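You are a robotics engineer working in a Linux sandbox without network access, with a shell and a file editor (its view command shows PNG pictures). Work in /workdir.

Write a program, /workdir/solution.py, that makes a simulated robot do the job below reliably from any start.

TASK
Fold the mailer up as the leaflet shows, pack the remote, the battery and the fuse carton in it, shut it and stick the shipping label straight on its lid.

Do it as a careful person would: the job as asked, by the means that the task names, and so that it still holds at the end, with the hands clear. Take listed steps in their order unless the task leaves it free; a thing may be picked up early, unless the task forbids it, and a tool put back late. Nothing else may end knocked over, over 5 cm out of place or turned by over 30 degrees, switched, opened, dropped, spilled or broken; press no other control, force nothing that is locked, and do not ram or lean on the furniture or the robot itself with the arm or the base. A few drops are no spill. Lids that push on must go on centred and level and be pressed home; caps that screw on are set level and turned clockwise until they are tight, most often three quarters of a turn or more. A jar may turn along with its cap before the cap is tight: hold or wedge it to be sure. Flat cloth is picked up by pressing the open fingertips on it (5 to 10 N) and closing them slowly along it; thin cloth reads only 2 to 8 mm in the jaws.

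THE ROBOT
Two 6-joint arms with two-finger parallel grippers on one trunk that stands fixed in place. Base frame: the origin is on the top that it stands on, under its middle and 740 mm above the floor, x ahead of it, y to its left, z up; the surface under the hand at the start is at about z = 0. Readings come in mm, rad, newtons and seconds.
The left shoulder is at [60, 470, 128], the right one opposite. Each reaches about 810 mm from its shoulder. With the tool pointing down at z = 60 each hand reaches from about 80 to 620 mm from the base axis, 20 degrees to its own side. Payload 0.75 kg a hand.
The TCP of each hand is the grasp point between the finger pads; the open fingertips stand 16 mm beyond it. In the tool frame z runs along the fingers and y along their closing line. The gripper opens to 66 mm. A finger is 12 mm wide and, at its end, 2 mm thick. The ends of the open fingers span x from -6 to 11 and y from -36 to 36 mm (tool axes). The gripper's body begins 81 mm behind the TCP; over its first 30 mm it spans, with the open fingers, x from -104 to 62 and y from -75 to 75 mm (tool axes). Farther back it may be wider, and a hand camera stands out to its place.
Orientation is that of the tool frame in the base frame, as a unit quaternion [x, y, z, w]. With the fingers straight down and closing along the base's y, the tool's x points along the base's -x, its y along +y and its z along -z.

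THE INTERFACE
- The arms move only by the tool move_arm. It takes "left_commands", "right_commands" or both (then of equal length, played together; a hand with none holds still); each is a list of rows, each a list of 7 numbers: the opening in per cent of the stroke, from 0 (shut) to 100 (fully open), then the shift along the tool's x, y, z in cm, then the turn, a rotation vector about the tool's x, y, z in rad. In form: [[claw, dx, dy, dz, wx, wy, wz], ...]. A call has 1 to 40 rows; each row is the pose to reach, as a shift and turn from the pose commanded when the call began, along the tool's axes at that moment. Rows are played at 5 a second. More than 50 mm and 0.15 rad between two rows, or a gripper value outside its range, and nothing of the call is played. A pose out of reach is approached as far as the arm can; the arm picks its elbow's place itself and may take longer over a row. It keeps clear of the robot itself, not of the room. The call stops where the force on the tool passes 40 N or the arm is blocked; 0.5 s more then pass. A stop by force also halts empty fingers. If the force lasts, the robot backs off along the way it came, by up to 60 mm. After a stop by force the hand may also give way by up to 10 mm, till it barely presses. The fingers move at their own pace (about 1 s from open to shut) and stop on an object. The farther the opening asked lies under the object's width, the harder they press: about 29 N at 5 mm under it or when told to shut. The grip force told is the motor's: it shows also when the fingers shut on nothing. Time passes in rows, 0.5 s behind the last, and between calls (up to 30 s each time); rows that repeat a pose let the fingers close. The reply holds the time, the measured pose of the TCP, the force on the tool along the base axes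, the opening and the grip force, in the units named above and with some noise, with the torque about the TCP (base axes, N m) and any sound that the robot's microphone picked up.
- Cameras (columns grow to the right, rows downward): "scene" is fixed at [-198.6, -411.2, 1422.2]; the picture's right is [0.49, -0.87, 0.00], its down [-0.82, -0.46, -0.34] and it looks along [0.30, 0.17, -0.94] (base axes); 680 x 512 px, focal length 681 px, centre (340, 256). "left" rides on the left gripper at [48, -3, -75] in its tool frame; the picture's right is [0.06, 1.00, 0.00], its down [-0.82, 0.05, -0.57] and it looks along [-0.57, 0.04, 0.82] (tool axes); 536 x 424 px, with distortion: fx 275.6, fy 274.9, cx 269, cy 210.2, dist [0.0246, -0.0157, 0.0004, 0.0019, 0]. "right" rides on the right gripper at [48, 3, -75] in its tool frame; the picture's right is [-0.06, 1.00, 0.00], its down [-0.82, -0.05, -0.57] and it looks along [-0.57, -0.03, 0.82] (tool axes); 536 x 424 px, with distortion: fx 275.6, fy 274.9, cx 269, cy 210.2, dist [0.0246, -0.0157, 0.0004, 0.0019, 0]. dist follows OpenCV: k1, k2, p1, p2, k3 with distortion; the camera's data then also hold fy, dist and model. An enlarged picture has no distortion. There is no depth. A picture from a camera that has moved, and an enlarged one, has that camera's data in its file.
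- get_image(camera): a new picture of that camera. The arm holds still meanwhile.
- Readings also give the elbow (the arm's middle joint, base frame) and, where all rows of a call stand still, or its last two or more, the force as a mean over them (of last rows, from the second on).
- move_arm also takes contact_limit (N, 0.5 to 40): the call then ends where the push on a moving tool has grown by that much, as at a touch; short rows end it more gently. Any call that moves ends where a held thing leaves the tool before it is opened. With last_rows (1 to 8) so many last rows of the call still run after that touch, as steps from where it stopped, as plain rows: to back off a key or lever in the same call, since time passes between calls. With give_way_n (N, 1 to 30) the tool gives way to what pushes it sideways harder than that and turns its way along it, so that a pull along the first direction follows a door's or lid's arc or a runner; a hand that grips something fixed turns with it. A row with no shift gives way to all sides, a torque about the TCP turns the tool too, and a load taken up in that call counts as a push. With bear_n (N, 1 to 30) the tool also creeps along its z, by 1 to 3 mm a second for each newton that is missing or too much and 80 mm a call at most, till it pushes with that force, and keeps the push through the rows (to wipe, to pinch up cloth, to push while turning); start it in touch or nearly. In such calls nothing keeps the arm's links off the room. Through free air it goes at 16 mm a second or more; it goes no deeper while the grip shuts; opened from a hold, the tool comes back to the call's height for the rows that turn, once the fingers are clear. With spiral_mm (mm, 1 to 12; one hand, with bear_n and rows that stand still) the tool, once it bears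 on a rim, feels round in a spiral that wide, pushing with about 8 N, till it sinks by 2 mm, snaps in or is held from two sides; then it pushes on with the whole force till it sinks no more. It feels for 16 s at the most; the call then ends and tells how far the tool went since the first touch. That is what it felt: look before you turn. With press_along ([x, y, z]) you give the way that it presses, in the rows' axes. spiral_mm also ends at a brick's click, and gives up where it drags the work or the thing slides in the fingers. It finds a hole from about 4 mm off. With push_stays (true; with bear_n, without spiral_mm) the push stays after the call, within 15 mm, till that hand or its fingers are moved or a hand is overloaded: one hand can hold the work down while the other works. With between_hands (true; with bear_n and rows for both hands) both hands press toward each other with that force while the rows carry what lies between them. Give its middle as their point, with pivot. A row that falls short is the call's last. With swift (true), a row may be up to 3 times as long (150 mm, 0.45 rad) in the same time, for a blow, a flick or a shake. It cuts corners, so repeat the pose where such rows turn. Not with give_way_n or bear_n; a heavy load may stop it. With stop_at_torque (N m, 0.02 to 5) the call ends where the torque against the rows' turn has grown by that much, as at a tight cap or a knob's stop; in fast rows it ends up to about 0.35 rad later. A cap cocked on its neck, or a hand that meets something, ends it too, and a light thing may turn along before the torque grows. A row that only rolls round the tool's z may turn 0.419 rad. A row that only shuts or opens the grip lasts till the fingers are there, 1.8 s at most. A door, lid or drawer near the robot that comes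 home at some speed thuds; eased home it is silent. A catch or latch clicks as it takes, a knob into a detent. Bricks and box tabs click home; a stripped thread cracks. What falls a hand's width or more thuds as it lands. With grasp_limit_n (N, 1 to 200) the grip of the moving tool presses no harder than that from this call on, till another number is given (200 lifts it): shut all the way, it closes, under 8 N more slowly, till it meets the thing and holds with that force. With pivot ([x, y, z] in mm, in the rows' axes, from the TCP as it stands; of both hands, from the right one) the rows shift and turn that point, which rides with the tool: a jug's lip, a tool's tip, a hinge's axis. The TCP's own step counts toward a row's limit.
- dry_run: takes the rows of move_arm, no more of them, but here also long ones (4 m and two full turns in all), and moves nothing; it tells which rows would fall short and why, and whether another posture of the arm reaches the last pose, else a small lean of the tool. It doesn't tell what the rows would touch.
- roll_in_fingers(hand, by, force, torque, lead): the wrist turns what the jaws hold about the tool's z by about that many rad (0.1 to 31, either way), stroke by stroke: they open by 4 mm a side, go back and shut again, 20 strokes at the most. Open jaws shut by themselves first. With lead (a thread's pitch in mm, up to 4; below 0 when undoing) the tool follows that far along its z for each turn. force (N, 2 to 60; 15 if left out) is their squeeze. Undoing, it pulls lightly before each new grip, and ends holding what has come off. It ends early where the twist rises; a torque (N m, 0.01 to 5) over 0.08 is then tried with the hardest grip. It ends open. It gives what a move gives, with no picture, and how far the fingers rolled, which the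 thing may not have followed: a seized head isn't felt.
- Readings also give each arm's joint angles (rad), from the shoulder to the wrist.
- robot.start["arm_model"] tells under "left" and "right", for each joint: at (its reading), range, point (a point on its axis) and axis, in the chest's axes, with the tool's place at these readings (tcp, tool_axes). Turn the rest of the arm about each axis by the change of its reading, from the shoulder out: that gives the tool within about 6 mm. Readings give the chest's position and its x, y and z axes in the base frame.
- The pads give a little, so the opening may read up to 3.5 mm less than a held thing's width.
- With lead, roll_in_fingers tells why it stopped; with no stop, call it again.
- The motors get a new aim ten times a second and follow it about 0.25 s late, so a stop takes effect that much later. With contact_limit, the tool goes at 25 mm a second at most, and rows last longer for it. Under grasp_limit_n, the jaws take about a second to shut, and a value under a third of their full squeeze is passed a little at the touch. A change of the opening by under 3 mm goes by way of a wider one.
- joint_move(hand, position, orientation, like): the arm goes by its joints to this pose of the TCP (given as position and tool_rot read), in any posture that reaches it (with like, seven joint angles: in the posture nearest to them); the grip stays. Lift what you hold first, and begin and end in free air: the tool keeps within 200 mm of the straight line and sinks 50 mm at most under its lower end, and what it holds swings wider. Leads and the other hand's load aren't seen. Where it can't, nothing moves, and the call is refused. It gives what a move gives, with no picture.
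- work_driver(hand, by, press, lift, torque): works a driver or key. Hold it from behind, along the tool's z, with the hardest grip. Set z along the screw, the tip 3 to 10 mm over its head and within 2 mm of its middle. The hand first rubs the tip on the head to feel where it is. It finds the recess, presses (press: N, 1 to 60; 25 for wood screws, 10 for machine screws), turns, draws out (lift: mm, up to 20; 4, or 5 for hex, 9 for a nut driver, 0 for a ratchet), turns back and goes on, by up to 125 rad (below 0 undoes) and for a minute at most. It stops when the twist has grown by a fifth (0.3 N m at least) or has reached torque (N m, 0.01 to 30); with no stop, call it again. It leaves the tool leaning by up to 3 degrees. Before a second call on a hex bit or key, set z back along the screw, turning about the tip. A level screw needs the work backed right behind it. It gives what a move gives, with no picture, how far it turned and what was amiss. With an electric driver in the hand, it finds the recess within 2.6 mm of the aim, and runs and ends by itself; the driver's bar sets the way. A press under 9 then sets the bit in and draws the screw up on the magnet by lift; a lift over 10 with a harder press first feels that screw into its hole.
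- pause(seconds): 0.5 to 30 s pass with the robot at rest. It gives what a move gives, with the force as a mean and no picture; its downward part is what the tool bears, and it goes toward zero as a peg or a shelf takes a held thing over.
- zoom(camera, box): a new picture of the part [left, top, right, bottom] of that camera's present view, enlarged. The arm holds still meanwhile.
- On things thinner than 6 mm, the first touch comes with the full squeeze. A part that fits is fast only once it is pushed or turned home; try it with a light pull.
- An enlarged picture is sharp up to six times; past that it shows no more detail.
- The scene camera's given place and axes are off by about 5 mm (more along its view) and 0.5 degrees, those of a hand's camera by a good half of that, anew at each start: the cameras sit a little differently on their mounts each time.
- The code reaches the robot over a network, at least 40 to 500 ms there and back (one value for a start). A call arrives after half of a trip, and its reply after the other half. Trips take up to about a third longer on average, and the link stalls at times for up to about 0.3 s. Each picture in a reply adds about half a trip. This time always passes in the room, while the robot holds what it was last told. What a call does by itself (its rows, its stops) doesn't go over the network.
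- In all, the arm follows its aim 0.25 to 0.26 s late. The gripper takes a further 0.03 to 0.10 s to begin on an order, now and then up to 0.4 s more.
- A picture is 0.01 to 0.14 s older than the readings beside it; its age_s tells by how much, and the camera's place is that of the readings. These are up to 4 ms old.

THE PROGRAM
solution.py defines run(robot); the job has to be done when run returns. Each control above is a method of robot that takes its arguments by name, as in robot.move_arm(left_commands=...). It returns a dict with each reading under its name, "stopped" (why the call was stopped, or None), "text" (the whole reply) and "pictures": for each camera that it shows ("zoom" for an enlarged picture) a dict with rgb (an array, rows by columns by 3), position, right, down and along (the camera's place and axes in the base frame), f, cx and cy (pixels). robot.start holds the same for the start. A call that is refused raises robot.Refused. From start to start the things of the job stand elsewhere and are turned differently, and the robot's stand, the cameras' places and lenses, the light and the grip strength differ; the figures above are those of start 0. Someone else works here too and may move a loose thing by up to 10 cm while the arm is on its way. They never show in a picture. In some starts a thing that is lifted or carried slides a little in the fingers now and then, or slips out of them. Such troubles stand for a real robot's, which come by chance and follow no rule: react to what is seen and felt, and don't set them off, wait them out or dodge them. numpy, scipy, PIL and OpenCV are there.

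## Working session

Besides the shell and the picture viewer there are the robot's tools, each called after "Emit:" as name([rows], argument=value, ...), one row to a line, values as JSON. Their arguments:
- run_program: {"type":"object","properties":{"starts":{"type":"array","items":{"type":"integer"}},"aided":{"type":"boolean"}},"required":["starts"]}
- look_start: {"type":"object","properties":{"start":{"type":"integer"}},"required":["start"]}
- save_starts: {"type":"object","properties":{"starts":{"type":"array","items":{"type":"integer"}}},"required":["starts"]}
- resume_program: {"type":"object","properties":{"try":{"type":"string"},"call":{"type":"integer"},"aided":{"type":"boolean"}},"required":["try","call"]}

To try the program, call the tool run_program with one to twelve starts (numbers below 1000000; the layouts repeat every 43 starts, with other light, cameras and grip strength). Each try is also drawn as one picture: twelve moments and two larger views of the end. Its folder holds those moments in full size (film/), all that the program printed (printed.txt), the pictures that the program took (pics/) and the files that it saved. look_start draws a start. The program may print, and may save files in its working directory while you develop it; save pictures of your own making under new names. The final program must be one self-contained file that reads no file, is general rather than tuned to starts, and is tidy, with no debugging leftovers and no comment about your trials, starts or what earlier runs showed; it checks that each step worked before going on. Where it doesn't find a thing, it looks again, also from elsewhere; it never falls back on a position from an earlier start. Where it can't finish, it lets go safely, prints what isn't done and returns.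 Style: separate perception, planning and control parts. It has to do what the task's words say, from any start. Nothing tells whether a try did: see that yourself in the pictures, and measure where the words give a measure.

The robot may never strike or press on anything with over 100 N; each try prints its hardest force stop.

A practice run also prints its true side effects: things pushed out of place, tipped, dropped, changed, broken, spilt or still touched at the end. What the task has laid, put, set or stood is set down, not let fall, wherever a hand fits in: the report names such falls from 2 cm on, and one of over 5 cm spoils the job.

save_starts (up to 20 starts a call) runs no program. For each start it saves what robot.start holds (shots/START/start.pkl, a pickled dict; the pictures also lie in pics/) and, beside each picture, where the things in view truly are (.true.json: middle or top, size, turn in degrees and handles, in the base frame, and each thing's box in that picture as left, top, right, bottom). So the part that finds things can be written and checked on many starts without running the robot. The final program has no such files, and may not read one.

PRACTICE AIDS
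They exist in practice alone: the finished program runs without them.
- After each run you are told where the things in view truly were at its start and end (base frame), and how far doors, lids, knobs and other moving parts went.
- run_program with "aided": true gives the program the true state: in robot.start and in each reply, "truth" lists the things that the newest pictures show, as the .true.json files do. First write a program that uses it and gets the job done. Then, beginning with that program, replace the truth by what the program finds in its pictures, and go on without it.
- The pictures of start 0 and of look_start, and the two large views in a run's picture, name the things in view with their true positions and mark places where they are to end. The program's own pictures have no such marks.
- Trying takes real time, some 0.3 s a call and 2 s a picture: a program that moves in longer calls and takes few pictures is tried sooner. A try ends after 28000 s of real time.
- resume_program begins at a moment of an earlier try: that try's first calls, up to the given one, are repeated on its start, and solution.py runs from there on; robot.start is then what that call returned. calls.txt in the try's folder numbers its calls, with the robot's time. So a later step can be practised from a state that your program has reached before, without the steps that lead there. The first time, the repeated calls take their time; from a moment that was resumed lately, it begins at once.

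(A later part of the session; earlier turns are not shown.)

```bash
cd /workdir && cat src/30_planning.py src/36_handling.py
```

```text
# ======================================================================
# Planning: ways for the hands, and the room that they need
# ======================================================================
JOINT_LOW, JOINT_HIGH = vec(-3.0, -1.7, -3.0, -2.95, 0.2, -2.95), vec(3.0, 1.2, 2.95, 2.95, 2.15, 2.95)
REACH = 600
AMPLE = 14  # mm to spare beyond which more is no better
FAST = 235
DOWN = np.diag([1., -1, -1])
MIRROR = vec(-1, 1, 1)


class Way:
    """A point on a hand's way: its frame, the opening in mm, and the force in N to push with."""

    def __init__(self, frame, opening, push=(0, 0, 0)):
        self.frame, self.opening, self.push = frame, opening, vec(*push)

    def but(self, up=0, opening=None, push=(0, 0, 0)):
        return Way(self.frame.shifted(UP * up), self.opening if opening is None else opening, push)

    def placed(self, frame):
        return Way(frame @ self.frame, self.opening, frame.R @ self.push)

    def on_side_of(self, hand):
        if hand == 'right':
            return self
        return Way(Frame(self.frame.p * MIRROR, MIRROR[:, None] * self.frame.R * (1, -1, 1)), self.opening, self.push * MIRROR)

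    def points(self):
        return self.frame(np.concatenate([GRIPPER_WIRE, *both_fingers(FINGER_WIRE, self.opening)]))


def hand_axes(lean, camera):
    """The axes of a hand that leans toward (x, y) by so many degrees, with its camera on the side of this bearing."""
    return rot(vec(-lean[1], lean[0], 0) * DEG) @ rot_z(camera * DEG) @ DOWN


def way(point, lean=(0, 0), camera=0, opening=0, finger=(0, 0), push=(0, 0, 0)):
    """The way that puts the middle of the fingertips at a point, or else the tip that lies toward `finger`."""
    R = hand_axes(lean, camera)
    return Way(Frame(vec(*point) - R[:, 1] * np.sign(R[:2, 1] @ finger) * opening / 2, R), opening, push)


HOME = way((230, 15, 250), (10, 0), 0, STROKE)


class Plan:
    """A step's moves in the mailer's frame. The worker's and the helper's ways each have +u on their own side."""

    def __init__(self, hand):
        self.hand, self.moves, self.result, self.done = hand, [], {}, set()
        self.worker = self.helper = HOME

    def go(self, worker=(), helper=(), brace=0, **how):
        """Adds a move. With `brace`, the helper leans against that share of the worker's push."""
        if brace:
            helper = [self.helper.but(push=self.helper.push * UP + brace * w.push * (1, -1, 0)) for w in worker]
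        self.worker, self.helper = [self.worker, *worker][-1], [self.helper, *helper][-1]
        ways = {hand: [w.on_side_of(hand) for w in ways]
                for hand, ways in ((self.hand, worker), (OTHER[self.hand], helper)) if ways}
        self.moves.append((ways, how))

    def hold(self, spot, force):
        """The helper, from above this spot, pins it down."""
        self.go(helper=[spot.but(12)], learn=0.4)
        self.go(helper=[spot.but(push=-UP * force * share) for share in (0, 0.5, 1)], speed=50)

    def leave(self, worker=(), helper=()):
        self.go([*worker, HOME], [*helper, HOME], speed=FAST)

    def expect(self, angles):
        self.result.update(as_seen_by(self.hand, angles))

    def ways(self):
        return {hand: [w for ways, _ in self.moves for w in ways.get(hand, ())] for hand in HANDS}


def pose_of(frame):
    return vec(*frame.p[:2], frame.yaw)


def carried(points, poses):
    """The points as each pose (x, y, yaw) on the table carries them."""
    flat = (points[:, 0] + 1j * points[:, 1]) * np.exp(1j * poses[:, 2:]) + poses[:, :1] + 1j * poses[:, 1:2]
    return np.stack(np.broadcast_arrays(flat.real, flat.imag, points[:, 2]), -1)


def undersides(points, cell=12):
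    """Of the points over each small square of the table, the lowest."""
    points = points[points[:, 2].argsort()]
    return points[np.unique((points[:, :2] // cell) @ (1, 1000), return_index=True)[1]]


def swept(ways):
    return undersides(np.concatenate([w.points() for some in ways.values() for w in some]))


def reach_slack(ways, poses=np.zeros((1, 3))):
    """For each pose of the ways' frame, about how many mm the arms have to spare in reach and joint range."""
    slack = np.full(len(poses), np.inf)
    for hand, some in ways.items():
        frames = [w.frame @ Frame(-TIP) for w in some]
        tcp = Frame(carried(np.array([f.p for f in frames]), poses), rot_z(poses[:, 2:]) @ np.array([f.R for f in frames]))
        q, wrist = inverse(hand, tcp), tcp.p - tcp.R[..., 2] * WRIST_TO_TCP - SHOULDER[hand]
        slack = np.min([slack, REACH - np.linalg.norm(wrist, axis=-1).max(1),
                        150 * np.minimum(q - JOINT_LOW, JOINT_HIGH - q).min((1, 2))], 0)
    return slack


class Room:
    """What stands on the table: for each thing its height and every place's distance from it."""
    MARGIN = 12

    def __init__(self, things=()):
        self.things = dict(things)

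    def adding(self, name, covered, height):
        outside, inside = (cv2.distanceTransform(mask.astype('u1'), cv2.DIST_L2, 5) for mask in (~covered, covered))
        return Room({**self.things, name: (height, (np.minimum(outside, 1000) - inside) * MAP_STEP)})

    def without(self, *names):
        return Room({name: thing for name, thing in self.things.items() if name not in names})

    def only(self, *names):
        return Room({name: self.things[name] for name in names if name in self.things})

    def gaps(self, points):
        cells = np.moveaxis(map_cells(points), -1, 0)[::-1]
        gaps = np.full(points.shape[:-1], 500.0)
        for height, distance in self.things.values():
            near = points[..., 2] < height + 60
            found = map_coordinates(distance, cells[:, near], order=1, mode='nearest')
            gaps[near] = np.minimum(gaps[near], np.maximum(found, points[near][:, 2] - height))
        return gaps

    def slack(self, ways, poses=np.zeros((1, 3)), also=np.zeros((0, 3))):
        """For each pose of the ways' frame, the mm to spare for the arms, and for further points that go along."""
        gaps = self.gaps(carried(undersides(np.r_[swept(ways), also]), poses)).min(1)
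        return np.minimum(gaps - self.MARGIN, reach_slack(ways, poses))


def fixtures(clear, mailer, items, label):
    """The room without the loose things: whatever is neither clear table nor one of them counts as tall."""
    bases = [SHOULDER[hand] for hand in HANDS]
    known = clear | map_area(mailer.frame(SLABS['blank'].points), 25) | map_area(feeder_outline(label), 40) | map_discs(bases, 175)
    for name, frame in items.items():
        known |= map_area(frame(rectangle(ITEMS[name])), 30)
    tall = cv2.morphologyEx((~known).astype('u1'), cv2.MORPH_OPEN, np.ones((7, 7))) > 0
    room = Room().adding('tall', tall | map_discs([np.zeros(3)], 50), 1000)
    return room.adding('plates', map_discs(bases, 125), 25).adding('bases', map_discs(bases, 85), 200)


def furnish(room, items, label):
    room = room.adding('feeder', map_area(feeder_outline(label)) | map_area(label(rectangle(LABEL))), FEEDER[2])
    for name, frame in items.items():
        room = room.adding(name, map_area(frame(rectangle(ITEMS[name]))), ITEMS[name][2])
    return room


# ---- Where the mailer should stand, and how it gets there
BEST_STATION = vec(300, 0, -90 * DEG)
STATIONS = BEST_STATION + corners(np.arange(-60, 61, 15), np.arange(-165, 166, 15), np.arange(-21, 22, 7) * DEG)


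def coming_steps(mailer, count=7):
    """The plans to choose from for each of the next steps, and the mailer as it should be before that step."""
    for _ in range(count):
        plans = next_plans(mailer)
        if plans:
            yield plans, mailer
            mailer = mailer.changed(None, plans[0].result, plans[0].done)


def best_station(room, mailer):
    """The pose with room for the next step and, as far as can be, for those after it."""
    poses = STATIONS
    score = -np.linalg.norm((poses - BEST_STATION) * (1, 1, 300), axis=1) / 40
    for later, (plans, before) in enumerate(coming_steps(mailer)):
        slack = [room.slack(plan.ways(), poses, before.points()) for plan in plans]
        slack = np.minimum(slack[0] if later and next_step(before)[0] is roll_side else np.max(slack, 0), AMPLE)
        if later:
            score += 0.8 ** later * (np.maximum(slack, 0) + 20 * (slack > 3))
        else:
            good = slack > slack.max() - 8
            poses, score = poses[good], (score + 2 * slack)[good]
    return poses[score.argmax()]


def slide_path(room, mailer, goal):
    """Poses that take the mailer to the goal, well clear of what is fixed and if possible of the items."""
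    start, middle = pose_of(mailer.frame), vec(0, 50, 0)
    points = undersides(mailer.points(), 20) - middle
    fixed, loose = room.without(*ITEMS), room.only(*ITEMS)
    turn, tries = wrap(goal[2] - start[2]), []
    for by in [turn] + [turn - np.sign(turn) * 2 * np.pi] * int(abs(turn) > 2):
        ends = np.array([start, (*goal[:2], start[2] + by)])
        ends[:, :2] = carried(middle[None], ends)[:, 0, :2]
        share = np.linspace(0, 1, 12 + int(abs(by) * 9))
        waves = np.sin(np.pi * share[:, None] * np.arange(1, 6))

        def path(x):
            return np.linspace(*ends, len(share)) + waves @ x.reshape(-1, 3) / (1, 1, 250)

        def misfit(x):
            moved = carried(points, path(x))
            return np.r_[np.maximum(30 - fixed.gaps(moved).min(1), 0), 0.1 * np.maximum(30 - loose.gaps(moved).min(1), 0),
                         0.2 * (np.diff(path(x), axis=0) * (1, 1, 250)).ravel()]

        fit = least_squares(misfit, np.zeros(15), x_scale=30, max_nfev=20)
        tries.append((fit.cost, path(fit.x)))
    poses = min(tries, key=lambda t: t[0])[1]
    return np.c_[carried(-middle[None], poses)[:, 0, :2], poses[:, 2]]


# Inner corners of the flat mailer: where a fingertip is set down, and where it then lodges.
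NOOKS = {'notch': ((136, 141, 0), (108, 133, 0)), 'behind': ((178, 86, 0), (153.5, 64.5, 0)),
         'before': ((178, -86, 0), (153.5, -64.5, 0)), 'tuck': ((110, 262, 0), (90, 246, 0))}
NOOK_PAIRS = [('notch', 'notch'), ('behind', 'before'), ('notch', 'before'), ('tuck', 'before'), ('tuck', 'notch')]


def cage(room, path):
    """The moves that take the flat mailer as far along the path as two fingertips in facing nooks can, and how far that is."""
    options = []
    for pair, s, hands in product(NOOK_PAIRS, (1, -1), (HANDS, HANDS[::-1])):
        tracks = {hand: carried(np.array(NOOKS[nook]) * (side, 1, 1), path) for hand, nook, side in zip(hands, pair, (s, -s))}

        def tip(hand, i, lodged, push=(0, 0, 0)):
            return way(tracks[hand][i, lodged], (-4, -17 * SIDE[hand]), 180, push=push)

        slack = [min(room.slack({hand: [tip(hand, i, 0), tip(hand, i, 1)] for hand in HANDS})[0],
                     tracks['left'][i, 1, 1] - tracks['right'][i, 1, 1] + 40) for i in range(len(path))]
        end = np.argmax(np.r_[slack, -1] < 0) - 1
        if end < 1:
            continue

        def pressing(hand, i):
            ahead = unit(np.gradient(tracks[hand][:, 1], axis=0)[i]) * (0 < i < end)
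            return tip(hand, i, 1, 4 * unit(tracks[OTHER[hand]][i, 1] - tracks[hand][i, 1]) + 2 * ahead - 6 * UP)

        moves = [({hand: [tip(hand, 0, 0).but(up) for up in (130, 16)] for hand in HANDS}, dict(speed=FAST, learn=0.4)),
                 ({hand: [tip(hand, 0, 0, -6 * UP)] * 2 + [pressing(hand, 0)] for hand in HANDS}, dict(speed=45)),
                 ({hand: [pressing(hand, i) for i in range(1, end + 1)] for hand in HANDS}, dict(speed=90)),
                 ({hand: [tip(hand, end, 0).but(up) for up in (4, 130)] for hand in HANDS}, {})]
        options.append((end, min(slack[:end + 1]), moves))
    return max(options, key=lambda option: option[:2], default=(0, 0, []))[::2]


def tow(room, mailer, path):
    """The moves that take the mailer along the path by its standing front wall."""
    options = []
    for hand in HANDS:
        def grip(i, angle, up, opening):
            return wall_grip(angle, 40).but(up, opening).on_side_of(hand).placed(on_table(*path[i]))

        front = mailer.angles['front']
        moves = [([grip(0, front, 60, 40), grip(0, front, 0, 40)], dict(speed=FAST, learn=0.3)),
                 ([grip(0, 88, 0, 20)], {}), ([grip(0, 88, 0, 0)], {}),
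                 ([grip(i, 88, 1, 0) for i in range(len(path))], dict(speed=80, turn=0.25)),
                 ([grip(-1, 88, 0, 30)], {}), ([grip(-1, 88, 60, 30)], {})]
        options.append((room.slack({hand: [w for ways, _ in moves for w in ways]})[0], [({hand: ways}, how) for ways, how in moves]))
    return len(path) - 1, max(options, key=lambda option: option[0])[1]


# ---- Looking round, and handling the items and the label
SURVEY = [way((250, -150, 260), (5, 0), -90, STROKE), way((165, 0, 165), (25, -20), -35, STROKE), HOME,
          way((160, 40, 160), (15, 15), 35, STROKE), way((270, 70, 270), (5, 0), 90, STROKE)]
CLOSE_SURVEY = [way((150, -30, 100), (20, -25), -35, STROKE), way((135, 40, 90), (3, -6), -6, STROKE),
                way((160, 130, 120), (15, 28), 35, STROKE), way((190, 20, 100), (31, 5), 0, STROKE), HOME]
WIDE_SURVEY = [way((u, v, 280), camera=camera, opening=STROKE) for u, v, camera in ((420, 60, -90), (200, -120, 45))]
PACKING_PLACES = {'remote': 0, 'battery': -54, 'fuse carton': 55}


def near_shoulder(hand, goal, height):
    """A way on the line from the shoulder to the goal, close enough in for the arm to swing round freely."""
    out = (goal.frame.p - SHOULDER[hand])[:2]
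    return Way(Frame((*(SHOULDER[hand][:2] + unit(out) * np.clip(np.linalg.norm(out), 270, 330)), height), goal.frame.R), goal.opening)


def with_mailer(room, mailer):
    points = mailer.frame(mailer.points())
    for name, low, high in (('walls', 12, 80), ('lid', 80, 260)):
        some = points[(points[:, 2] > low) & (points[:, 2] <= high)]
        if len(some):
            room = room.adding(name, map_discs(some, 6), some[:, 2].max())
    return room


def item_grip(lean=10):
    return way((0, 0, 6), (0, -lean), 90, STROKE)


def best_item_grip(room, name, item):
    """The hand for an item, the item's frame turned to suit that hand, and the hand's lean."""
    def merit(option):
        hand, frame, lean = option
        ways = {hand: [item_grip(lean).but(up).placed(frame) for up in (0, 60)]}
        near = np.linalg.norm(item.p - SHOULDER[hand])
        return min(room.without(*ITEMS).slack(ways)[0], 8) + min(reach_slack(ways)[0], 60) / 30 - lean / 3 - near / 100

    return max(product(HANDS, (item, item @ on_table(0, 0, np.pi)), (10, 19)), key=merit)


def best_viewpoint(room, hand, point, height, camera):
    """A way from which the hand's camera sees the point clear of the fingers, turned as nearly as can be as asked."""
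    def viewpoint(bearing, lean):
        R = hand_axes(unit((SHOULDER[hand] - point)[:2]) * lean, bearing)
        return Way(Frame(point + R @ (0.22 * height - 25, 0, -height), R), STROKE)

    def merit(option):
        return min(room.slack({hand: [viewpoint(*option)]})[0], AMPLE) - abs(option[0] - camera) / 30 - option[1] / 10

    return viewpoint(*max(product(camera + np.arange(-180, 180, 30), (0, 15, 30)), key=merit))


def parking_place(room, name, hand, item, lean, wanted):
    """A frame for an item that is clear of the points where room is wanted, and can be got to in a straight line."""
    here = pose_of(item)
    poses = here + corners(np.arange(-300, 301, 20), np.arange(-300, 301, 20), np.arange(-60, 61, 30) * DEG)
    others, outline = room.without(name), along_edges(rectangle(ITEMS[name]), 20)[0]
    ways = {hand: [item_grip(lean)]}
    clear = Room().adding('wanted', map_discs(wanted, 12), 100).gaps(carried(outline, poses)).min(1)
    slack = [others.slack(ways, poses, outline), clear - 20]
    slack += [others.slack({hand: [item_grip(lean).but(40)]}, here + (poses - here) * share, outline + UP * 40) + 10
              for share in (0.25, 0.5, 0.75)]
    score = np.minimum(np.min(slack, 0), 20) - np.linalg.norm((poses - here) * (1, 1, 40), axis=1) / 25
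    return on_table(*poses[score.argmax()])


def packing_ways(name, hand, lean):
    """The way into the box and the place to let go. The small items go in tilted, so the fingers clear the walls."""
    u, width = PACKING_PLACES[name], ITEMS[name][0]
    tilt = -np.sign(u) * 16 * DEG
    put = item_grip(lean).but(opening=width - 5).placed(Frame((u, 4, 3.5 + abs(np.sin(tilt)) * width / 2), rot_y(tilt)))
    beside = way((200, -60, 125), (5, -12), 90, put.opening).on_side_of(hand)
    return [beside] + [Way(Frame(p, put.frame.R), put.opening) for p in ((u / 2, -50, 112), (u * 0.6, 0, 104))] + [put.but(22)], put


LABEL_GRIPS = [(60, 0)] + [(bend, s * skew) for bend, skew in ((55, 25), (45, 45), (35, 65)) for s in (1, -1)]


def label_pinch(skew):
    """Where on the label the fingers pinch, turned so that the hand comes from -y."""
    return on_table(12 * np.sin(skew * DEG), FEEDER_LIP - 5 - 6 * abs(np.sin(skew * DEG)), skew * DEG)


def peel_label(bend, skew, camera):
    """Ways in the label's frame: to its free end, under it to bend it up and pinch it, and off the feeder."""
    lip = Frame((0, FEEDER_LIP, 0))
    pinch = lip @ Frame(R=rot_x(-bend * DEG)) @ lip.inverse() @ label_pinch(skew) @ way((0, 0, 0), (0, -90), camera).frame

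    def lower_tip(y, z, opening):
        return Way(pinch.shifted(vec(0, y, z) + rot_x(-bend * DEG) @ UP * opening / 2), opening)

    return ([lower_tip(-30, z, 60) for z in (60, -20)],
            [lower_tip(*spot) for spot in ((-10, -18, 60), (-8, -11, 50), (-4, -4, 40))]
            + [lower_tip(0, 0, opening) for opening in (30, 22, 14, 7, 0, 0)],
            [lower_tip(10, 21, 0), lower_tip(35, 76, 0)])


def stick_label(plan, target, skew, camera):
    """Holds the lid down, lets the label's far end touch, lays it back, draws the finger out and wipes it down."""
    pinch, s = target @ label_pinch(skew), SIDE[plan.hand]
    free = label_pinch(skew).local(rectangle(LABEL))[:, 1].max()
    pin = way((68, target.p[1], target.p[2] - 1), (35, 5), -90)

    def lower_tip(v, z, opening=0):
        return way((0, v, z), (0, -42), camera, opening, BACKWARD).placed(pinch).on_side_of(plan.hand)

    def wipe(u, v, up=0):
        return way(target((u, v, up - 2)) * (s, 1, 1), (8, 0), push=-UP * 6 * (not up))

    plan.go([lower_tip(20, free + 45)], [way((200, 0, 150), (25, 5), -90), pin.but(30)])
    plan.hold(pin, 14)
    plan.go([lower_tip(0.3 * free, 0.75 * free + 10)], learn=0.4)
    plan.go([lower_tip(0.32 * free, 0.75 * free), lower_tip(0.22 * free, 0.43 * free), lower_tip(7, 6)], speed=40)
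    plan.go([lower_tip(7, 6, opening) for opening in (8, 16, 24)] + [lower_tip(-34, 9, 24), lower_tip(-44, 36, 24)], speed=40)
    plan.go([wipe(0, 30, 60)], by_joints=True)
    plan.go([wipe(0, 30, 12)], learn=0.3)
    strokes = [(0, 30), (0, -35), (12, -35), (12, 35), (23, 35), (23, -35), (-12, -35), (-12, 35), (-23, 35), (-23, -35)]
    plan.go([wipe(*spot) for spot in strokes], speed=60)
    plan.leave([wipe(-23, -35, 40)], [pin, pin.but(30), way((200, 0, 150), (25, 5), -90)])


def hands_apart(plan):
    """About the least gap between the hands at the ends of a plan's moves."""
    now, gaps = {hand: HOME.on_side_of(hand) for hand in HANDS}, []
    for ways, _ in plan.moves:
        now.update({hand: some[-1] for hand, some in ways.items()})
        gaps.append(np.linalg.norm(now['left'].points()[:, None] - now['right'].points(), axis=-1).min())
    return min(gaps)


def label_place(mailer):
    """The label's frame on the shut lid, in the mailer's frame."""
    return Frame(panel_frame('lid', mailer.angles)((15, 187, 0)))


def label_options(room, label, mailer):
    """Ways to take the label and stick it on, as (merit, hand, grip, half turns on the lid), the best first."""
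    options, around = [], with_mailer(room, mailer)
    for hand, (bend, skew), camera in product(HANDS, LABEL_GRIPS, (0, 180)):
        near, pinch, off = ([w.placed(label) for w in ways] for ways in peel_label(bend, skew, camera))
        slack = min(around.without('feeder').slack({hand: near + pinch[-1:] + off})[0],
                    around.gaps(np.concatenate([w.frame(GRIPPER_WIRE) for w in near + pinch])).min() - 8)
        for turns in (0, 1) if slack > -40 else ():
            plan = Plan(hand)
            stick_label(plan, label_place(mailer) @ on_table(0, 0, turns * np.pi), skew, camera)
            least = min(slack, room.slack(plan.ways(), pose_of(mailer.frame)[None])[0], hands_apart(plan) - 25, AMPLE)
            options.append((least - abs(skew) / 8 - 2 * turns, hand, (bend, skew, camera), turns))
    return sorted(options, reverse=True)
```

```bash
cd /workdir && cat src/33_steps.py src/40_control.py
```

```text
# ---- The folds. Card springs back by nearly half, so each crease is taken far past its final angle and held there.
OUTER, RIM, INNER, WING = ('outer', 1), ('rim', 1), ('inner', 1), ('wing', 1)
BACKWARD = (0, -1)
VARIANT = 0


def touch(panel, point, angles, force=(0, 0, 0), **hand):
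    """The way to a point of a panel, with a push; both are given as for the panel lying flat."""
    frame = panel_frame(panel, angles)
    return way(frame(point), push=frame.R @ force, **hand)


def wall_grip(angle, u):
    return touch('front', (u, -109, CARD / 2), {'front': angle}, lean=(8, 0))


def raise_front(plan, angles):
    """Pins the floor, pries the front wall's edge off the table by friction, then gets under it and folds it over."""
    pin, edge = way((-50, 25, 2.5), (20, 28), -90), vec(50, -129.5, 0)
    pry = dict(lean=(0, -10), opening=STROKE, finger=BACKWARD)

    def under(angle, force=0, opening=STROKE):
        return touch('front', (50, -115, 0), {'front': angle}, UP * force, lean=(0, -22), opening=opening, finger=BACKWARD)

    plan.go([way((50, -138, 100), **pry)], [way((110, 20, 110), (20, 22), -90), pin.but(45)], speed=FAST)
    plan.hold(pin, 27)
    if angles['front'] < 14:
        plan.go([way(edge + (0, -6, z), **pry) for z in (20, 10)], learn=0.4)
        plan.go([way(edge + (0, v, 0), push=(0, force, -5), **pry) for v, force in ((-6, 0), (0, 0), (1, 18))], brace=0.4, speed=30)
        plan.go([touch('front', edge + (0, 1, 0.2), {'front': a}, (0, 18, 4.5 * min(1, a / 12)), **pry)
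                 for a in (1.4, 5, *np.linspace(10, 55, 6))], brace=0.4, speed=50)
        plan.go([touch('front', edge - (0, 14, 0), {'front': 55}, **pry)], brace=0.4, speed=80)
    plan.go([way((50, -138, z), (0, -22), 0, STROKE, BACKWARD) for z in (55, 6)])
    plan.go([under(6)] + [under(a, min(5.5, a / 10), np.interp(a, (60, 100), (66, 36))) for a in np.linspace(25, 148, 8)],
            brace=0.5, speed=80, wait=2)
    plan.go([under(a, 0, 40) for a in (128, 110, 93, 75)], brace=0.5)
    plan.expect({'front': 84})
    plan.leave([plan.worker.but(50)], [pin, pin.but(95), way((130, 20, 150), (20, 22), -90)])


def raise_back(plan, angles):
    """Breaks the back crease by lifting the floor at the front wall, then folds wall and lid over by a wing."""
    pin, side_pin = way((60, 100, 2.5), (30, 5), -90), way((222, 10, 2.5), (22, 0), 0, STROKE)
    hook = dict(lean=(22, 18), camera=-20, opening=STROKE, finger=(0.34, 0.94))

    def grip(lift, opening, out=48):
        hinge = Frame((0, 59, CARD / 2), rot_x(-lift * DEG))
        point = hinge(panel_frame('front', angles)((45, -59 - out, CARD / 2)) - hinge.p)
        return way(point, (8, angles['front'] - 90 + lift), 0, opening, push=UP * min(lift / 6, 2.3))

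    def under(angle, force=0):
        return touch(WING, (100, 215, 0), {'back': angle}, UP * force, **hook)

    if angles['back'] < 12:
        plan.go([grip(0, 40, 110), grip(0, 40)], [pin.but(110), pin.but(25)], speed=FAST)
        plan.hold(pin, 20)
        plan.go([grip(0, 0)])
        plan.go([grip(a, 0) for a in (10, 20, 32, 45)], speed=80, wait=1.5)
        plan.go([grip(30, 0), grip(20, 0).but()])
        plan.go(helper=[pin, pin.but(4), pin.but(40), side_pin.but(70)])
        plan.go([grip(10, 0).but(), grip(0, 0)], speed=60)
        plan.hold(side_pin, 25)
        plan.go([grip(0, 40)])
        plan.go([grip(0, 40, 100)])
    else:
        plan.go(helper=[side_pin.but(100)], speed=FAST)
        plan.hold(side_pin, 25)
        plan.go([way((200, 200, 130), **hook)])
    start = max(angles['back'] - 12, 8)
    plan.go([way((125, 215, 115), **hook), way((110, 246, 95), **hook), way((110, 246, 15), **hook)])
    plan.go([under(start)] + [under(a, min(2, a / 25)) for a in np.linspace(start + 17, 151, 10)], brace=0.5, speed=120, wait=2)
    plan.go([under(a) for a in (135, 115, 95, 75)], brace=0.5)
    plan.expect({'back': 82})
    plan.leave([way((195, 105, 190), **hook)], [side_pin, side_pin.but(30)])


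def fold_ears(plan, angles):
    """Pins the floor and pushes this side's ears in with shut fingers."""
    pin, aside = way((8, -6, 2.5), (8, -5), 90), way((190, -20, 130), (22, -5), 90)
    between = way((225, -10, 130), (28, 4), -90)
    plan.go([between, way((175, 0, 105), (46, 4), -100)], [aside, way((20, -8, 100), (8, -5), 90)], speed=FAST)
    plan.hold(pin, 25)
    for wall, end, camera in (('back', 1, -120), ('front', -1, -90)):
        ear = wall + ' ear', 1

        def behind(angle, out=None, height=24, force=0):
            point = (95 + (out or np.interp(angle, (0, 60), (50, 42))), end * (59 + height), -4)
            return touch(ear, point, {ear: angle, wall: angles[wall] - (angle > 0) * np.clip(angles[wall] - 72, 0, 10)},
                         UP * force, lean=(46, 4), camera=camera)

        if angles[ear] < EAR_IN:
            start = min(angles[ear], 40) - 24
            plan.go([behind(start + 34, 70, 88), behind(start, 70, 88), behind(start, 56, 70), behind(start, 54)], learn=0.3)
            plan.go([behind(a, force=2.3 * (a > 10)) for a in np.linspace(start + 24, 150, 9)], brace=0.5, speed=70, wait=2)
            plan.go([behind(a) for a in (130, 108, 86, 65)] + [behind(50, 65, 40), behind(40, 75, 88)], brace=0.5, speed=100)
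            plan.expect({ear: 85, wall: min(angles[wall], 71)})
    plan.leave([between], [pin, pin.but(95), aside])


def break_side(plan, angles, under):
    """The helper lifts the mailer by its front wall, so that the worker gets under the side and bends it up."""
    def grip(up, opening, force=0):
        return wall_grip(90, 26).but(up, opening, -UP * force)

    plan.go([way((256, -25, z), (20, 0), 90, STROKE, (1, 0)) for z in (100, 8)],
            [wall_grip(angles['front'], 26).but(up, 40) for up in (60, 0)], speed=FAST)
    for helper, speed in ((grip(0, 25), 160), (grip(0, 0), 160), (grip(30, 0), 60)):
        plan.go(helper=[helper], speed=speed)
    plan.go([under(4, 0, 238, v=-25)], speed=60)
    plan.go([under(a, 5, u, force, -25) for a, u, force in ((15, 234, 1), (30, 230, 1.5), (45, 228, 1.5), (60, 228, 1.5))],
            [grip(15, 0), grip(0, 0, 6), grip(0, 0, 7)], speed=70, wait=0.5)
    plan.go([under(40, 0, 228), under(20, 0, 236)], [grip(0, 0)])
    plan.go(helper=[grip(0, 30)])
    plan.go(helper=[grip(55, 30)])


def square_walls(plan, angles):
    """The helper brings front and back wall upright, so that their ears fit under the rim. Gives its way out."""
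    def nudge(angle, out=58):
        return touch('front', (65, -59 - out, 0), {'front': angle}, lean=(15, 0), camera=10, opening=50, finger=BACKWARD)

    def prop(angle, out=156, u=106):
        return touch(WING, (u, 59 + out, 0), {'back': angle}, lean=(22, 10), camera=-20, opening=STROKE, finger=(0.34, 0.94))

    def ear_grip(wall, ear, opening):
        return touch(('back ear', 1), (133, 97, CARD / 2), {'back': wall, ('back ear', 1): ear},
                     lean=(6, -20), camera=90, opening=opening)

    plan.go(helper=[nudge(75, 100), nudge(66), nudge(92)], speed=100)
    if VARIANT % 2:
        plan.go(helper=[nudge(78), nudge(80, 100), prop(100, 215, 175), prop(58, 215, 165), prop(56, 175, 135), prop(58)])
        plan.go(helper=[prop(75), prop(88)], speed=60)
        return [prop(78), prop(76, 175, 135), prop(76, 215, 165), prop(76, 215, 245)]
    found = ear_grip(angles['back'], angles['back ear', -1], 40)
    plan.go(helper=[nudge(78), nudge(80, 105), way((130, -25, 125), (8, -20), 90, 40), found.but(50), found])
    plan.go(helper=[found.but(opening=0)])
    plan.go(helper=[ear_grip(wall, 88, 0).but(push=-UP * force) for wall, force in ((80, 2), (91, 4))], speed=40)
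    return [plan.helper.but(up, 30) for up in (0, 0, 0, 70)] + [way((190, -20, 150), (12, -10), 80, 30)]


def roll_side(plan, angles):
    """Raises this side, rolls its inner wall over the ears, and rocks the tabs into their slots."""
    pin = way((50, -5, 2.5), (8, -5), 90)

    def under(outer, curl, u, force=0, v=0):
        return touch(INNER, (u, v, 0), {OUTER: outer, RIM: curl / 2, INNER: curl / 2}, UP * force,
                     lean=(22, -8 * min(1, outer / 45)), camera=90, opening=STROKE, finger=(1, 0))

    def tip(finger, u, z, lean, opening, inward=0, down=4):
        return way((u, -2, z), (lean, -9), 88, opening, (finger, 0), (-inward, 0, -down))

    over = [tip(1, 98, 121, 22, 40, 2, 0), tip(1, 78, 116, 22, 34, 3, 1), tip(1, 61, 106, 22, 34, 3, 3),
            tip(1, 53, 90, 22, 30, 2), tip(1, 52, 80, 22, 30, 1)]
    outer, curl = angles[OUTER], angles[RIM] + angles[INNER]
    if outer < 14:
        break_side(plan, angles, under)
        curl = 5
    else:
        entry = under(outer - 9, curl - 9, 262)
        plan.go([entry.but(max(150 - entry.frame.p[2], 0)), entry, under(outer - 7, curl - 7, 230)],
                [way((190, -20, 130), (22, -5), 90)])
    plan.go(helper=[pin.but(98)], turn=0.7)
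    plan.hold(pin, 25)
    plan.go([under(a, curl, u, 1.4) for a, u in ((30, 230), (45, 226), (60, 222), (75, 220)) if a > outer]
            + over[min(int(max(curl, 0) / 20), 4):], brace=0.5, speed=90)
    # The inner finger takes over from the outer one, which then straddles the outer wall.
    plan.go([tip(1, 52, 80, 22, 20, 1), tip(1, 52, 80, 20, 8, 1), tip(-1, 46, 84, 10, 8, 1)]
            + [tip(-1, 50, 94, 6, opening, 1, 3) for opening in (8, 18, 28, 38, 48, 58, 66)], brace=0.5, speed=80)
    plan.go([tip(-1, 52, 80, 20, 66), tip(-1, 54, 78, 19, 56)], brace=0.5, speed=60)
    plan.go(helper=[pin, pin.but(6), way((75, -8, 85), (12, -5), 90), way((130, -20, 110), (15, -5), 90)])
    way_out = square_walls(plan, angles) if angles['inner', -1] < 80 else []
    plan.go([tip(-1, *spot) for spot in ((50, 70, 18, 52), (52, 62, 13, 48), (54, 54, 8, 45), (58, 48, 4, 41), (63, 42, 2, 36))], speed=50)
    plan.go([tip(-1, *spot) for spot in ((69, 38, 2, 30), (76, 36, 2, 23), (82, 35, 3, 17), (88, 35, 4, 12))], speed=50)
    plan.go([tip(0, 95, 35, 4, 0)])
    plan.go([tip(0, 95, 35, 4, 0, down=force) for force in (14, 24)])
    plan.go([tip(0, 95, 35, -12, 0, down=24)], turn=0.3)
    plan.go([tip(0, 95, 35, -8, 16, down=0)])
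    plan.go([tip(0, 95, 35, 4, opening, down=0) for opening in (20, 45)])
    plan.expect({OUTER: 90, RIM: 82, INNER: 98, ('front ear', 1): 90, ('back ear', 1): 90, 'front': 85, 'back': 86})
    plan.done.add(('latched', plan.hand))
    plan.leave([plan.worker.but(80), way((200, -20, 150), (15, -5), 80, STROKE)], way_out)


def seat_rims(plan, angles):
    """Both hands press the rims down, which drives the tabs home."""
    spot = way((93, -18, 74), (4, -6))
    plan.go([spot.but(40), spot.but(14)], [spot.but(40), spot.but(14)], learn=0.4)
    for ways, how in (([spot.but(1), spot.but(push=-UP * 15)], dict(speed=40)), ([spot.but(push=-UP * 27)], dict(wait=0.5))):
        plan.go(ways, ways, **how)
    plan.leave([spot.but(1), spot.but(30)], [spot.but(1), spot.but(30)])
    plan.expect({(name, s): 90 for name in ('rim', 'inner') for s in (1, -1)})
    plan.done.add('seated')


def fold_wing(plan, angles):
    """Pins the floor, pushes this side's wing in with one finger and pinches it against the lid."""
    pin, aside = way((5, -13, 2.5), (2, -8), 90), way((190, -65, 130), (15, -8), 90)
    before = way((15, -65, 100), (2, -8), 90)

    def behind(angle, opening=STROKE, out=48, force=0):
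        return touch(WING, (87.2 + out, 194, 0), {**angles, WING: angle}, UP * force, lean=(55, 8), opening=opening, finger=BACKWARD)

    start, between = angles[WING], way((220, 10, 150), (25, 8), 0, STROKE)
    plan.go([between, behind(start + 30, out=110)], [aside, before, pin.but(92)], speed=FAST)
    plan.hold(pin, 25)
    plan.go([behind(start - 25, out=90), behind(start - 25, out=54)], learn=0.3)
    plan.go([behind(a, force=3 * (a > start + 10)) for a in np.linspace(start, 115, 7)], brace=0.5, speed=70)
    plan.go([behind(a, 48 * np.sin(a * DEG) + 5 + (160 - a) * 0.3) for a in np.linspace(125, 160, 5)], speed=50, wait=1.5)
    plan.go([behind(140, 50), behind(120), behind(100), behind(80), behind(60, out=70), behind(40, out=110)], brace=0.5, speed=110)
    plan.expect({WING: 91})
    plan.leave([between], [pin, pin.but(92), before, aside])


RIM_PIN = way((95.5, -10, 75), (47, 9), -90)
RIM_APPROACH = [way((200, -20, 140), (25, 8), -90), way((125, -10, 97), (47, 9), -90)]


def on_tuck(rise, tuck, out, lean, force=0, back=90, u=-45):
    """The way to the tuck flap's outer face, for the lid standing `rise` degrees above level."""
    return touch('tuck', (u, 244.5 + out, -1), {'back': back, 'lid': 180 - back - rise, 'tuck': tuck}, UP * force, lean=lean)


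def crease_lid(plan, angles):
    """Holds the box by a rim, lays the lid down, bends the tuck flap over the front wall and then on by its edge."""
    def on_edge(rise, tuck, lean, ahead=0):
        edge = panel_frame('tuck', {'back': 90, 'lid': 90 - rise, 'tuck': tuck})((-45, 309.3, 0))
        return way(edge - (0, 22 * np.tan((27 + lean) * DEG) + 1.5 + ahead, 22), (32, lean), push=vec(0, 3.5, -1) * (not ahead))

    start, bent = 180 - angles['back'] - angles['lid'], angles['tuck']
    plan.go([way((220, 80, 220), (25, 10))] + [on_tuck(start + 10, bent, 50, (38, 12), 0, angles['back'], u) for u in (160, 15)],
            RIM_APPROACH, speed=FAST, learn=0.4)
    plan.hold(RIM_PIN, 26)
    plan.go([on_tuck(rise, bent, np.interp(rise, (0, 90), (42, 50)), (32 + rise / 15, rise / 4 - 10), 2, u=rise * 0.66 - 45)
             for rise in (90, 80, 70, 60, 48, 36, 24, 12, 2) if rise < start + 5], brace=1, speed=80)
    plan.go([on_tuck(rise, max(tuck, bent), 48, (32, -12), 6) for rise, tuck in ((2, 20), (3, 40), (5, 60))], brace=1, speed=50, wait=1.5)
    plan.go([on_tuck(rise, tuck, 48, (32, -5)) for rise, tuck in ((4, 35), (15, 25), (30, 22), (42, 20))], brace=1, speed=120)
    plan.go([on_edge(50, 20, 0, 25), on_edge(34, 28, 8, 20)], brace=1, speed=120)
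    plan.go([on_edge(*stage) for stage in ((34, 34, 8), (38, 55, 5), (44, 75, 0), (50, 95, -5), (56, 114, -8))], brace=1, speed=45, wait=1.5)
    plan.go([on_edge(52, 90, -8, 1), on_edge(47, 66, -8, 1), on_edge(47, 60, -10, 20)], brace=1, speed=100)
    plan.expect({'lid': 45, 'tuck': 61})
    plan.leave([way((130, -115, 160), (25, -8))], [RIM_PIN, RIM_PIN.but(15), *RIM_APPROACH[::-1]])


def tuck_in(plan, angles):
    """Holds the box by a rim, folds the tuck flap under and lowers the lid till the flap is behind the front wall."""
    start, bent = 180 - angles['back'] - angles['lid'], angles['tuck']
    plan.go([on_tuck(start, bent - 25, 50, (32, -10), 0, angles['back'], u) for u in (120, -45)], RIM_APPROACH, speed=FAST, learn=0.3)
    plan.hold(RIM_PIN, 26)
    plan.go([on_tuck(rise, tuck, 46, (32, np.interp(tuck - rise, (30, 85), (-10, -22))), (tuck - bent) / 12, 88)
             for rise, tuck in ((start, bent), (start - 4, 85), (42, 100), (42, 113), (32, 112), (24, 109))], brace=1, speed=45)
    plan.go([on_tuck(23, 85, 42, (32, -22), 0, 88), way((-20, -95, 110), (20, -15))], brace=1)
    plan.expect({'lid': 68, 'tuck': 85})
    plan.leave([way((120, -95, 170), (15, -10))], [RIM_PIN, RIM_PIN.but(15), *RIM_APPROACH[::-1]])


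def press_lid(plan, angles):
    """Pushes the lid home."""
    def on_lid(rise, force=0):
        return touch('lid', (0, 229.5, -1), {'back': 88, 'lid': 92 - rise}, UP * force, lean=(15, 0))

    start = 180 - angles['back'] - angles['lid']
    plan.go([on_lid(start + 12).but(20), on_lid(start + 8)], RIM_APPROACH, speed=FAST)
    plan.hold(RIM_PIN, 20)
    plan.go([on_lid(rise) for rise in np.linspace(start, 3, 3)], speed=60)
    plan.go([on_lid(-1, 10)], wait=2)
    plan.expect({'lid': 181 - angles['back'], 'tuck': 86})
    plan.leave([on_lid(0), on_lid(0).but(50)], [RIM_PIN, RIM_PIN.but(15), *RIM_APPROACH[::-1]])


# The least angles at which a fold counts as made.
WALL_UP, WALL_STILL_UP, EAR_IN, WING_IN, TUCK_BENT = 68, 56, 70, 82, 48


def tuck_is_in(angles):
    """Whether the tuck flap's edge is behind the front wall and below its top."""
    edge = panel_frame('front', angles).local(panel_frame('tuck', angles)((0, 309.3, CARD / 2)))
    return edge[1] > -130 and edge[2] > 0


def next_step(mailer):
    """The leaflet's first step that is still to do and the hands that may do it; None once the mailer is shut."""
    angles = mailer.angles
    open_sides = [hand for hand in HANDS if ('latched', hand) not in mailer.done]
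    for wall, step in (('front', raise_front), ('back', raise_back)):
        ears_out = max(angles[wall + ' ear', s] for s in (1, -1)) < 30
        if len(open_sides) == 2 and ears_out and angles[wall] < WALL_UP:
            return step, HANDS
    for hand in open_sides:
        if min(angles[ear, SIDE[hand]] for ear in ('front ear', 'back ear')) < EAR_IN and angles['outer', SIDE[hand]] < 14:
            return fold_ears, [hand]
    if open_sides:
        return roll_side, open_sides
    if 'seated' not in mailer.done:
        return seat_rims, HANDS[:1]
    for hand in HANDS:
        if angles['wing', SIDE[hand]] < WING_IN and angles['lid'] < 30:
            return fold_wing, [hand]
    if not tuck_is_in(angles):
        return (tuck_in if angles['tuck'] > TUCK_BENT else crease_lid), HANDS
    return (press_lid, HANDS) if angles['back'] + angles['lid'] < 177 else (None, ())


def next_plans(mailer):
    step, hands = next_step(mailer)
    plans = [Plan(hand) for hand in hands]
    for plan in plans:
        step(plan, as_seen_by(plan.hand, mailer.angles))
    return plans


# ======================================================================
# Control
# ======================================================================
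class Blocked(Exception):
    """A force stopped the hands."""


class CannotGoOn(Exception):
    """The job can't be finished."""


class Arm:
    """Turns true hand frames into commands, allowing for the joints' errors, friction and give."""
    PLAY = vec(2.8, 16, 9.2, 3.3, 4, 3.3) / 1000
    STIFFNESS = vec(170, 270, 320, 65, 200, 50) * 1000

    def __init__(self, hand, reply):
        self.hand, self.model = hand, ArmModel(hand)
        self.read(reply)
        self.mount = self.told_mount = (self.tcp @ Frame(TIP)).inverse() @ View(reply['pictures'][hand]).frame
        self.sent = self.tcp
        self.aim = Way(self.frame, min(self.width, STROKE))
        self.wanted, self.lean, self.bias = self.q, np.zeros(6), np.zeros(6)

    def read(self, reply):
        self.tcp = Frame(reply[self.hand + '_position'], Rotation.from_quat(reply[self.hand + '_tool_rot']).as_matrix())
        self.q = inverse(self.hand, self.tcp)
        self.width = reply[self.hand + '_width']

    @property
    def frame(self):
        return self.model.frame(self.q)

    def command(self, way):
        q = self.model.angles(way.frame)
        give = np.zeros(6)
        if way.push.any():
            here = forward(self.hand, q)(TIP)
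            levers = np.array([forward(self.hand, q + d)(TIP) - here for d in np.eye(6) * 1e-4]) / 1e-4
            give = levers @ way.push / self.STIFFNESS
        pressing_in_place = way.push.any() and np.allclose(q, self.wanted, atol=1e-6)
        self.lean = np.clip(self.lean + (q - self.wanted) / 0.0015, -1, 1) * (not pressing_in_place)
        self.wanted = q
        out = np.linalg.norm((way.frame((0, 0, -150)) - SHOULDER[self.hand])[:2])
        sag = vec(0, (400 - out) * 3e-5, 0, 0, 0, 0)
        return forward(self.hand, q + self.lean * self.PLAY + give + sag - self.bias)

    def camera(self, q):
        return self.model.frame(q) @ self.model.camera_turn @ self.mount

    def by_joints(self, ways):
        """The same ways with others between them, so that each joint turns evenly."""
        route = [self.aim]
        for goal in ways:
            ends = route[-1].frame, goal.frame
            a, b = map(self.model.angles, ends)
            count = int(np.abs(b - a).max() / 0.14) + 2
            for q, z in zip(np.linspace(a, b, count)[1:-1], np.linspace(ends[0].p[2], ends[1].p[2], count)[1:-1]):
                frame = self.model.frame(q)
                route.append(Way(frame.shifted(UP * max(z - frame.p[2], 0)), goal.opening))
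            route.append(goal)
        return route[1:]

    def rest(self):
        """The command that leaves the joints where they are, with no pull against their friction."""
        self.lean = np.zeros(6)
        return self.command(self.aim)

    def rows(self, commands):
        origin, self.sent = self.sent.inverse(), commands[-1][0]
        steps = [(origin @ frame, np.clip(opening / STROKE, 0, 1) * 100) for frame, opening in commands]
        return [[float(x) for x in (claw, *step.p / 10, *rot_vector(step.R))] for step, claw in steps]


def rows_between(pairs, shift, turn):
    gaps = [a.inverse() @ b for a, b in pairs]
    size = max(max(np.linalg.norm(g.p) / shift, np.linalg.norm(rot_vector(g.R)) / turn) for g in gaps)
    return max(1, int(np.ceil(size - 0.02)))


class Rig:
    """Both arms, the cameras and the microphone."""

    def __init__(self, robot):
        self.robot, self.clicks = robot, 0
        self.arms = {hand: Arm(hand, robot.start) for hand in HANDS}
        self.scene = View(robot.start['pictures']['scene'])

    def __getitem__(self, hand):
        return self.arms[hand]

    def commands(self, ways, speed, turn):
        """Each hand's commanded frame and opening, row by row."""
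        commands = {hand: [(self[hand].sent, self[hand].aim.opening)] for hand in HANDS}
        legs = max(map(len, ways.values()), default=1)
        for i in range(legs):
            last = {hand: self[hand].aim for hand in HANDS}
            goal = {hand: ways[hand][i] if i < len(ways.get(hand, ())) else last[hand] for hand in HANDS}
            ends = [(last[hand].frame, goal[hand].frame) for hand in HANDS]
            count = rows_between(ends, speed / 5, turn / 5)
            eased = [count - 0.45, count - 0.13] if i == legs - 1 and rows_between(ends, 9, 0.04) > count else []
            for k in vec(*range(1, count), *eased, count) / count:
                pairs = []
                for hand, arm in self.arms.items():
                    a, b = last[hand], goal[hand]
                    arm.aim = Way(a.frame.toward(b.frame, k), b.opening, a.push + (b.push - a.push) * k)
                    pairs.append((commands[hand][-1][0], arm.command(arm.aim) if hand in ways else arm.rest()))
                parts = rows_between(pairs, 49, 0.148)
                for hand, (a, b) in zip(HANDS, pairs):
                    commands[hand] += [(a.toward(b, (j + 1) / parts), goal[hand].opening) for j in range(parts)]
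        return {hand: rows[1:] for hand, rows in commands.items()}

    def play(self, commands):
        first = 0
        while first < len(commands['left']):
            reply = self.robot.move_arm(**{hand + '_commands': self[hand].rows(commands[hand][first:first + 40]) for hand in HANDS})
            self.clicks += (reply.get('heard') or '').count('click')
            for arm in self.arms.values():
                arm.read(reply)
                if reply['stopped']:
                    arm.sent = arm.tcp
            row = re.search(r'stopped in row (\d+).*left the tool', reply['text'])
            if reply['stopped'] and not row:
                for arm in self.arms.values():
                    arm.wanted, arm.aim = arm.q, Way(arm.frame, arm.aim.opening)
                raise Blocked(reply['stopped'])
            first += max(1, int(row[1]) - 1) if row else 40

    def move(self, ways, speed=160, turn=0.68, learn=0, wait=0, by_joints=False):
        """Takes the hands through their ways together, at mm and rad a second; learns that share of the final error."""
        if by_joints:
            ways = {hand: self[hand].by_joints(some) for hand, some in ways.items()}
        self.play(self.commands(ways, speed, turn))
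        for hand in ways:
            if not self[hand].aim.push.any():
                self[hand].bias += learn * np.clip(self[hand].q - self[hand].wanted, -0.015, 0.015)
        if wait:
            self.play({hand: rows * int(wait * 5) for hand, rows in self.commands({}, speed, turn).items()})

    def perform(self, moves, frame=Frame()):
        for ways, how in moves:
            self.move({hand: [w.placed(frame) for w in some] for hand, some in ways.items()}, **how)

    def swing(self, hand, *ways, learn=0):
        self.move({hand: ways}, FAST, 0.73, learn, by_joints=True)

    def let_go(self):
        """Both hands ease off, open a little and rise."""
        loose = {hand: Way(arm.frame, min(arm.width + 12, STROKE)) for hand, arm in self.arms.items()}
        self.move({hand: [w] * 3 + [w.but(max(170 - w.frame.p[2], 0))] for hand, w in loose.items()}, speed=80)

    def look(self, hand):
        """A view from a hand's camera, with the frame that it truly has."""
        arm = self[hand]
        view = View(self.robot.get_image(camera=hand)['pictures'][hand])
        view.hand, view.q = hand, inverse(hand, view.frame @ arm.told_mount.inverse() @ Frame(-TIP))
        view.frame = arm.camera(view.q)
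        if arm.mount is not arm.told_mount:
            self.hide_fingers(view)
        return view

    def hide_fingers(self, view):
        arm = self[view.hand]
        for finger in both_fingers(FINGER, arm.width):
            view.hide((view.frame @ arm.mount.inverse())(finger))

    def overview(self):
        """The scene camera's view of the table, enlarged."""
        at = self.scene.project(corners((-60, 700), (-600, 600), [0]))
        height, width = self.scene.free.shape
        box = [int(x) for x in (*np.maximum(at.min(0), 0), *np.minimum(at.max(0), (width, height)))]
        return View(self.robot.zoom(camera='scene', box=box)['pictures']['zoom'], self.scene.frame)
```

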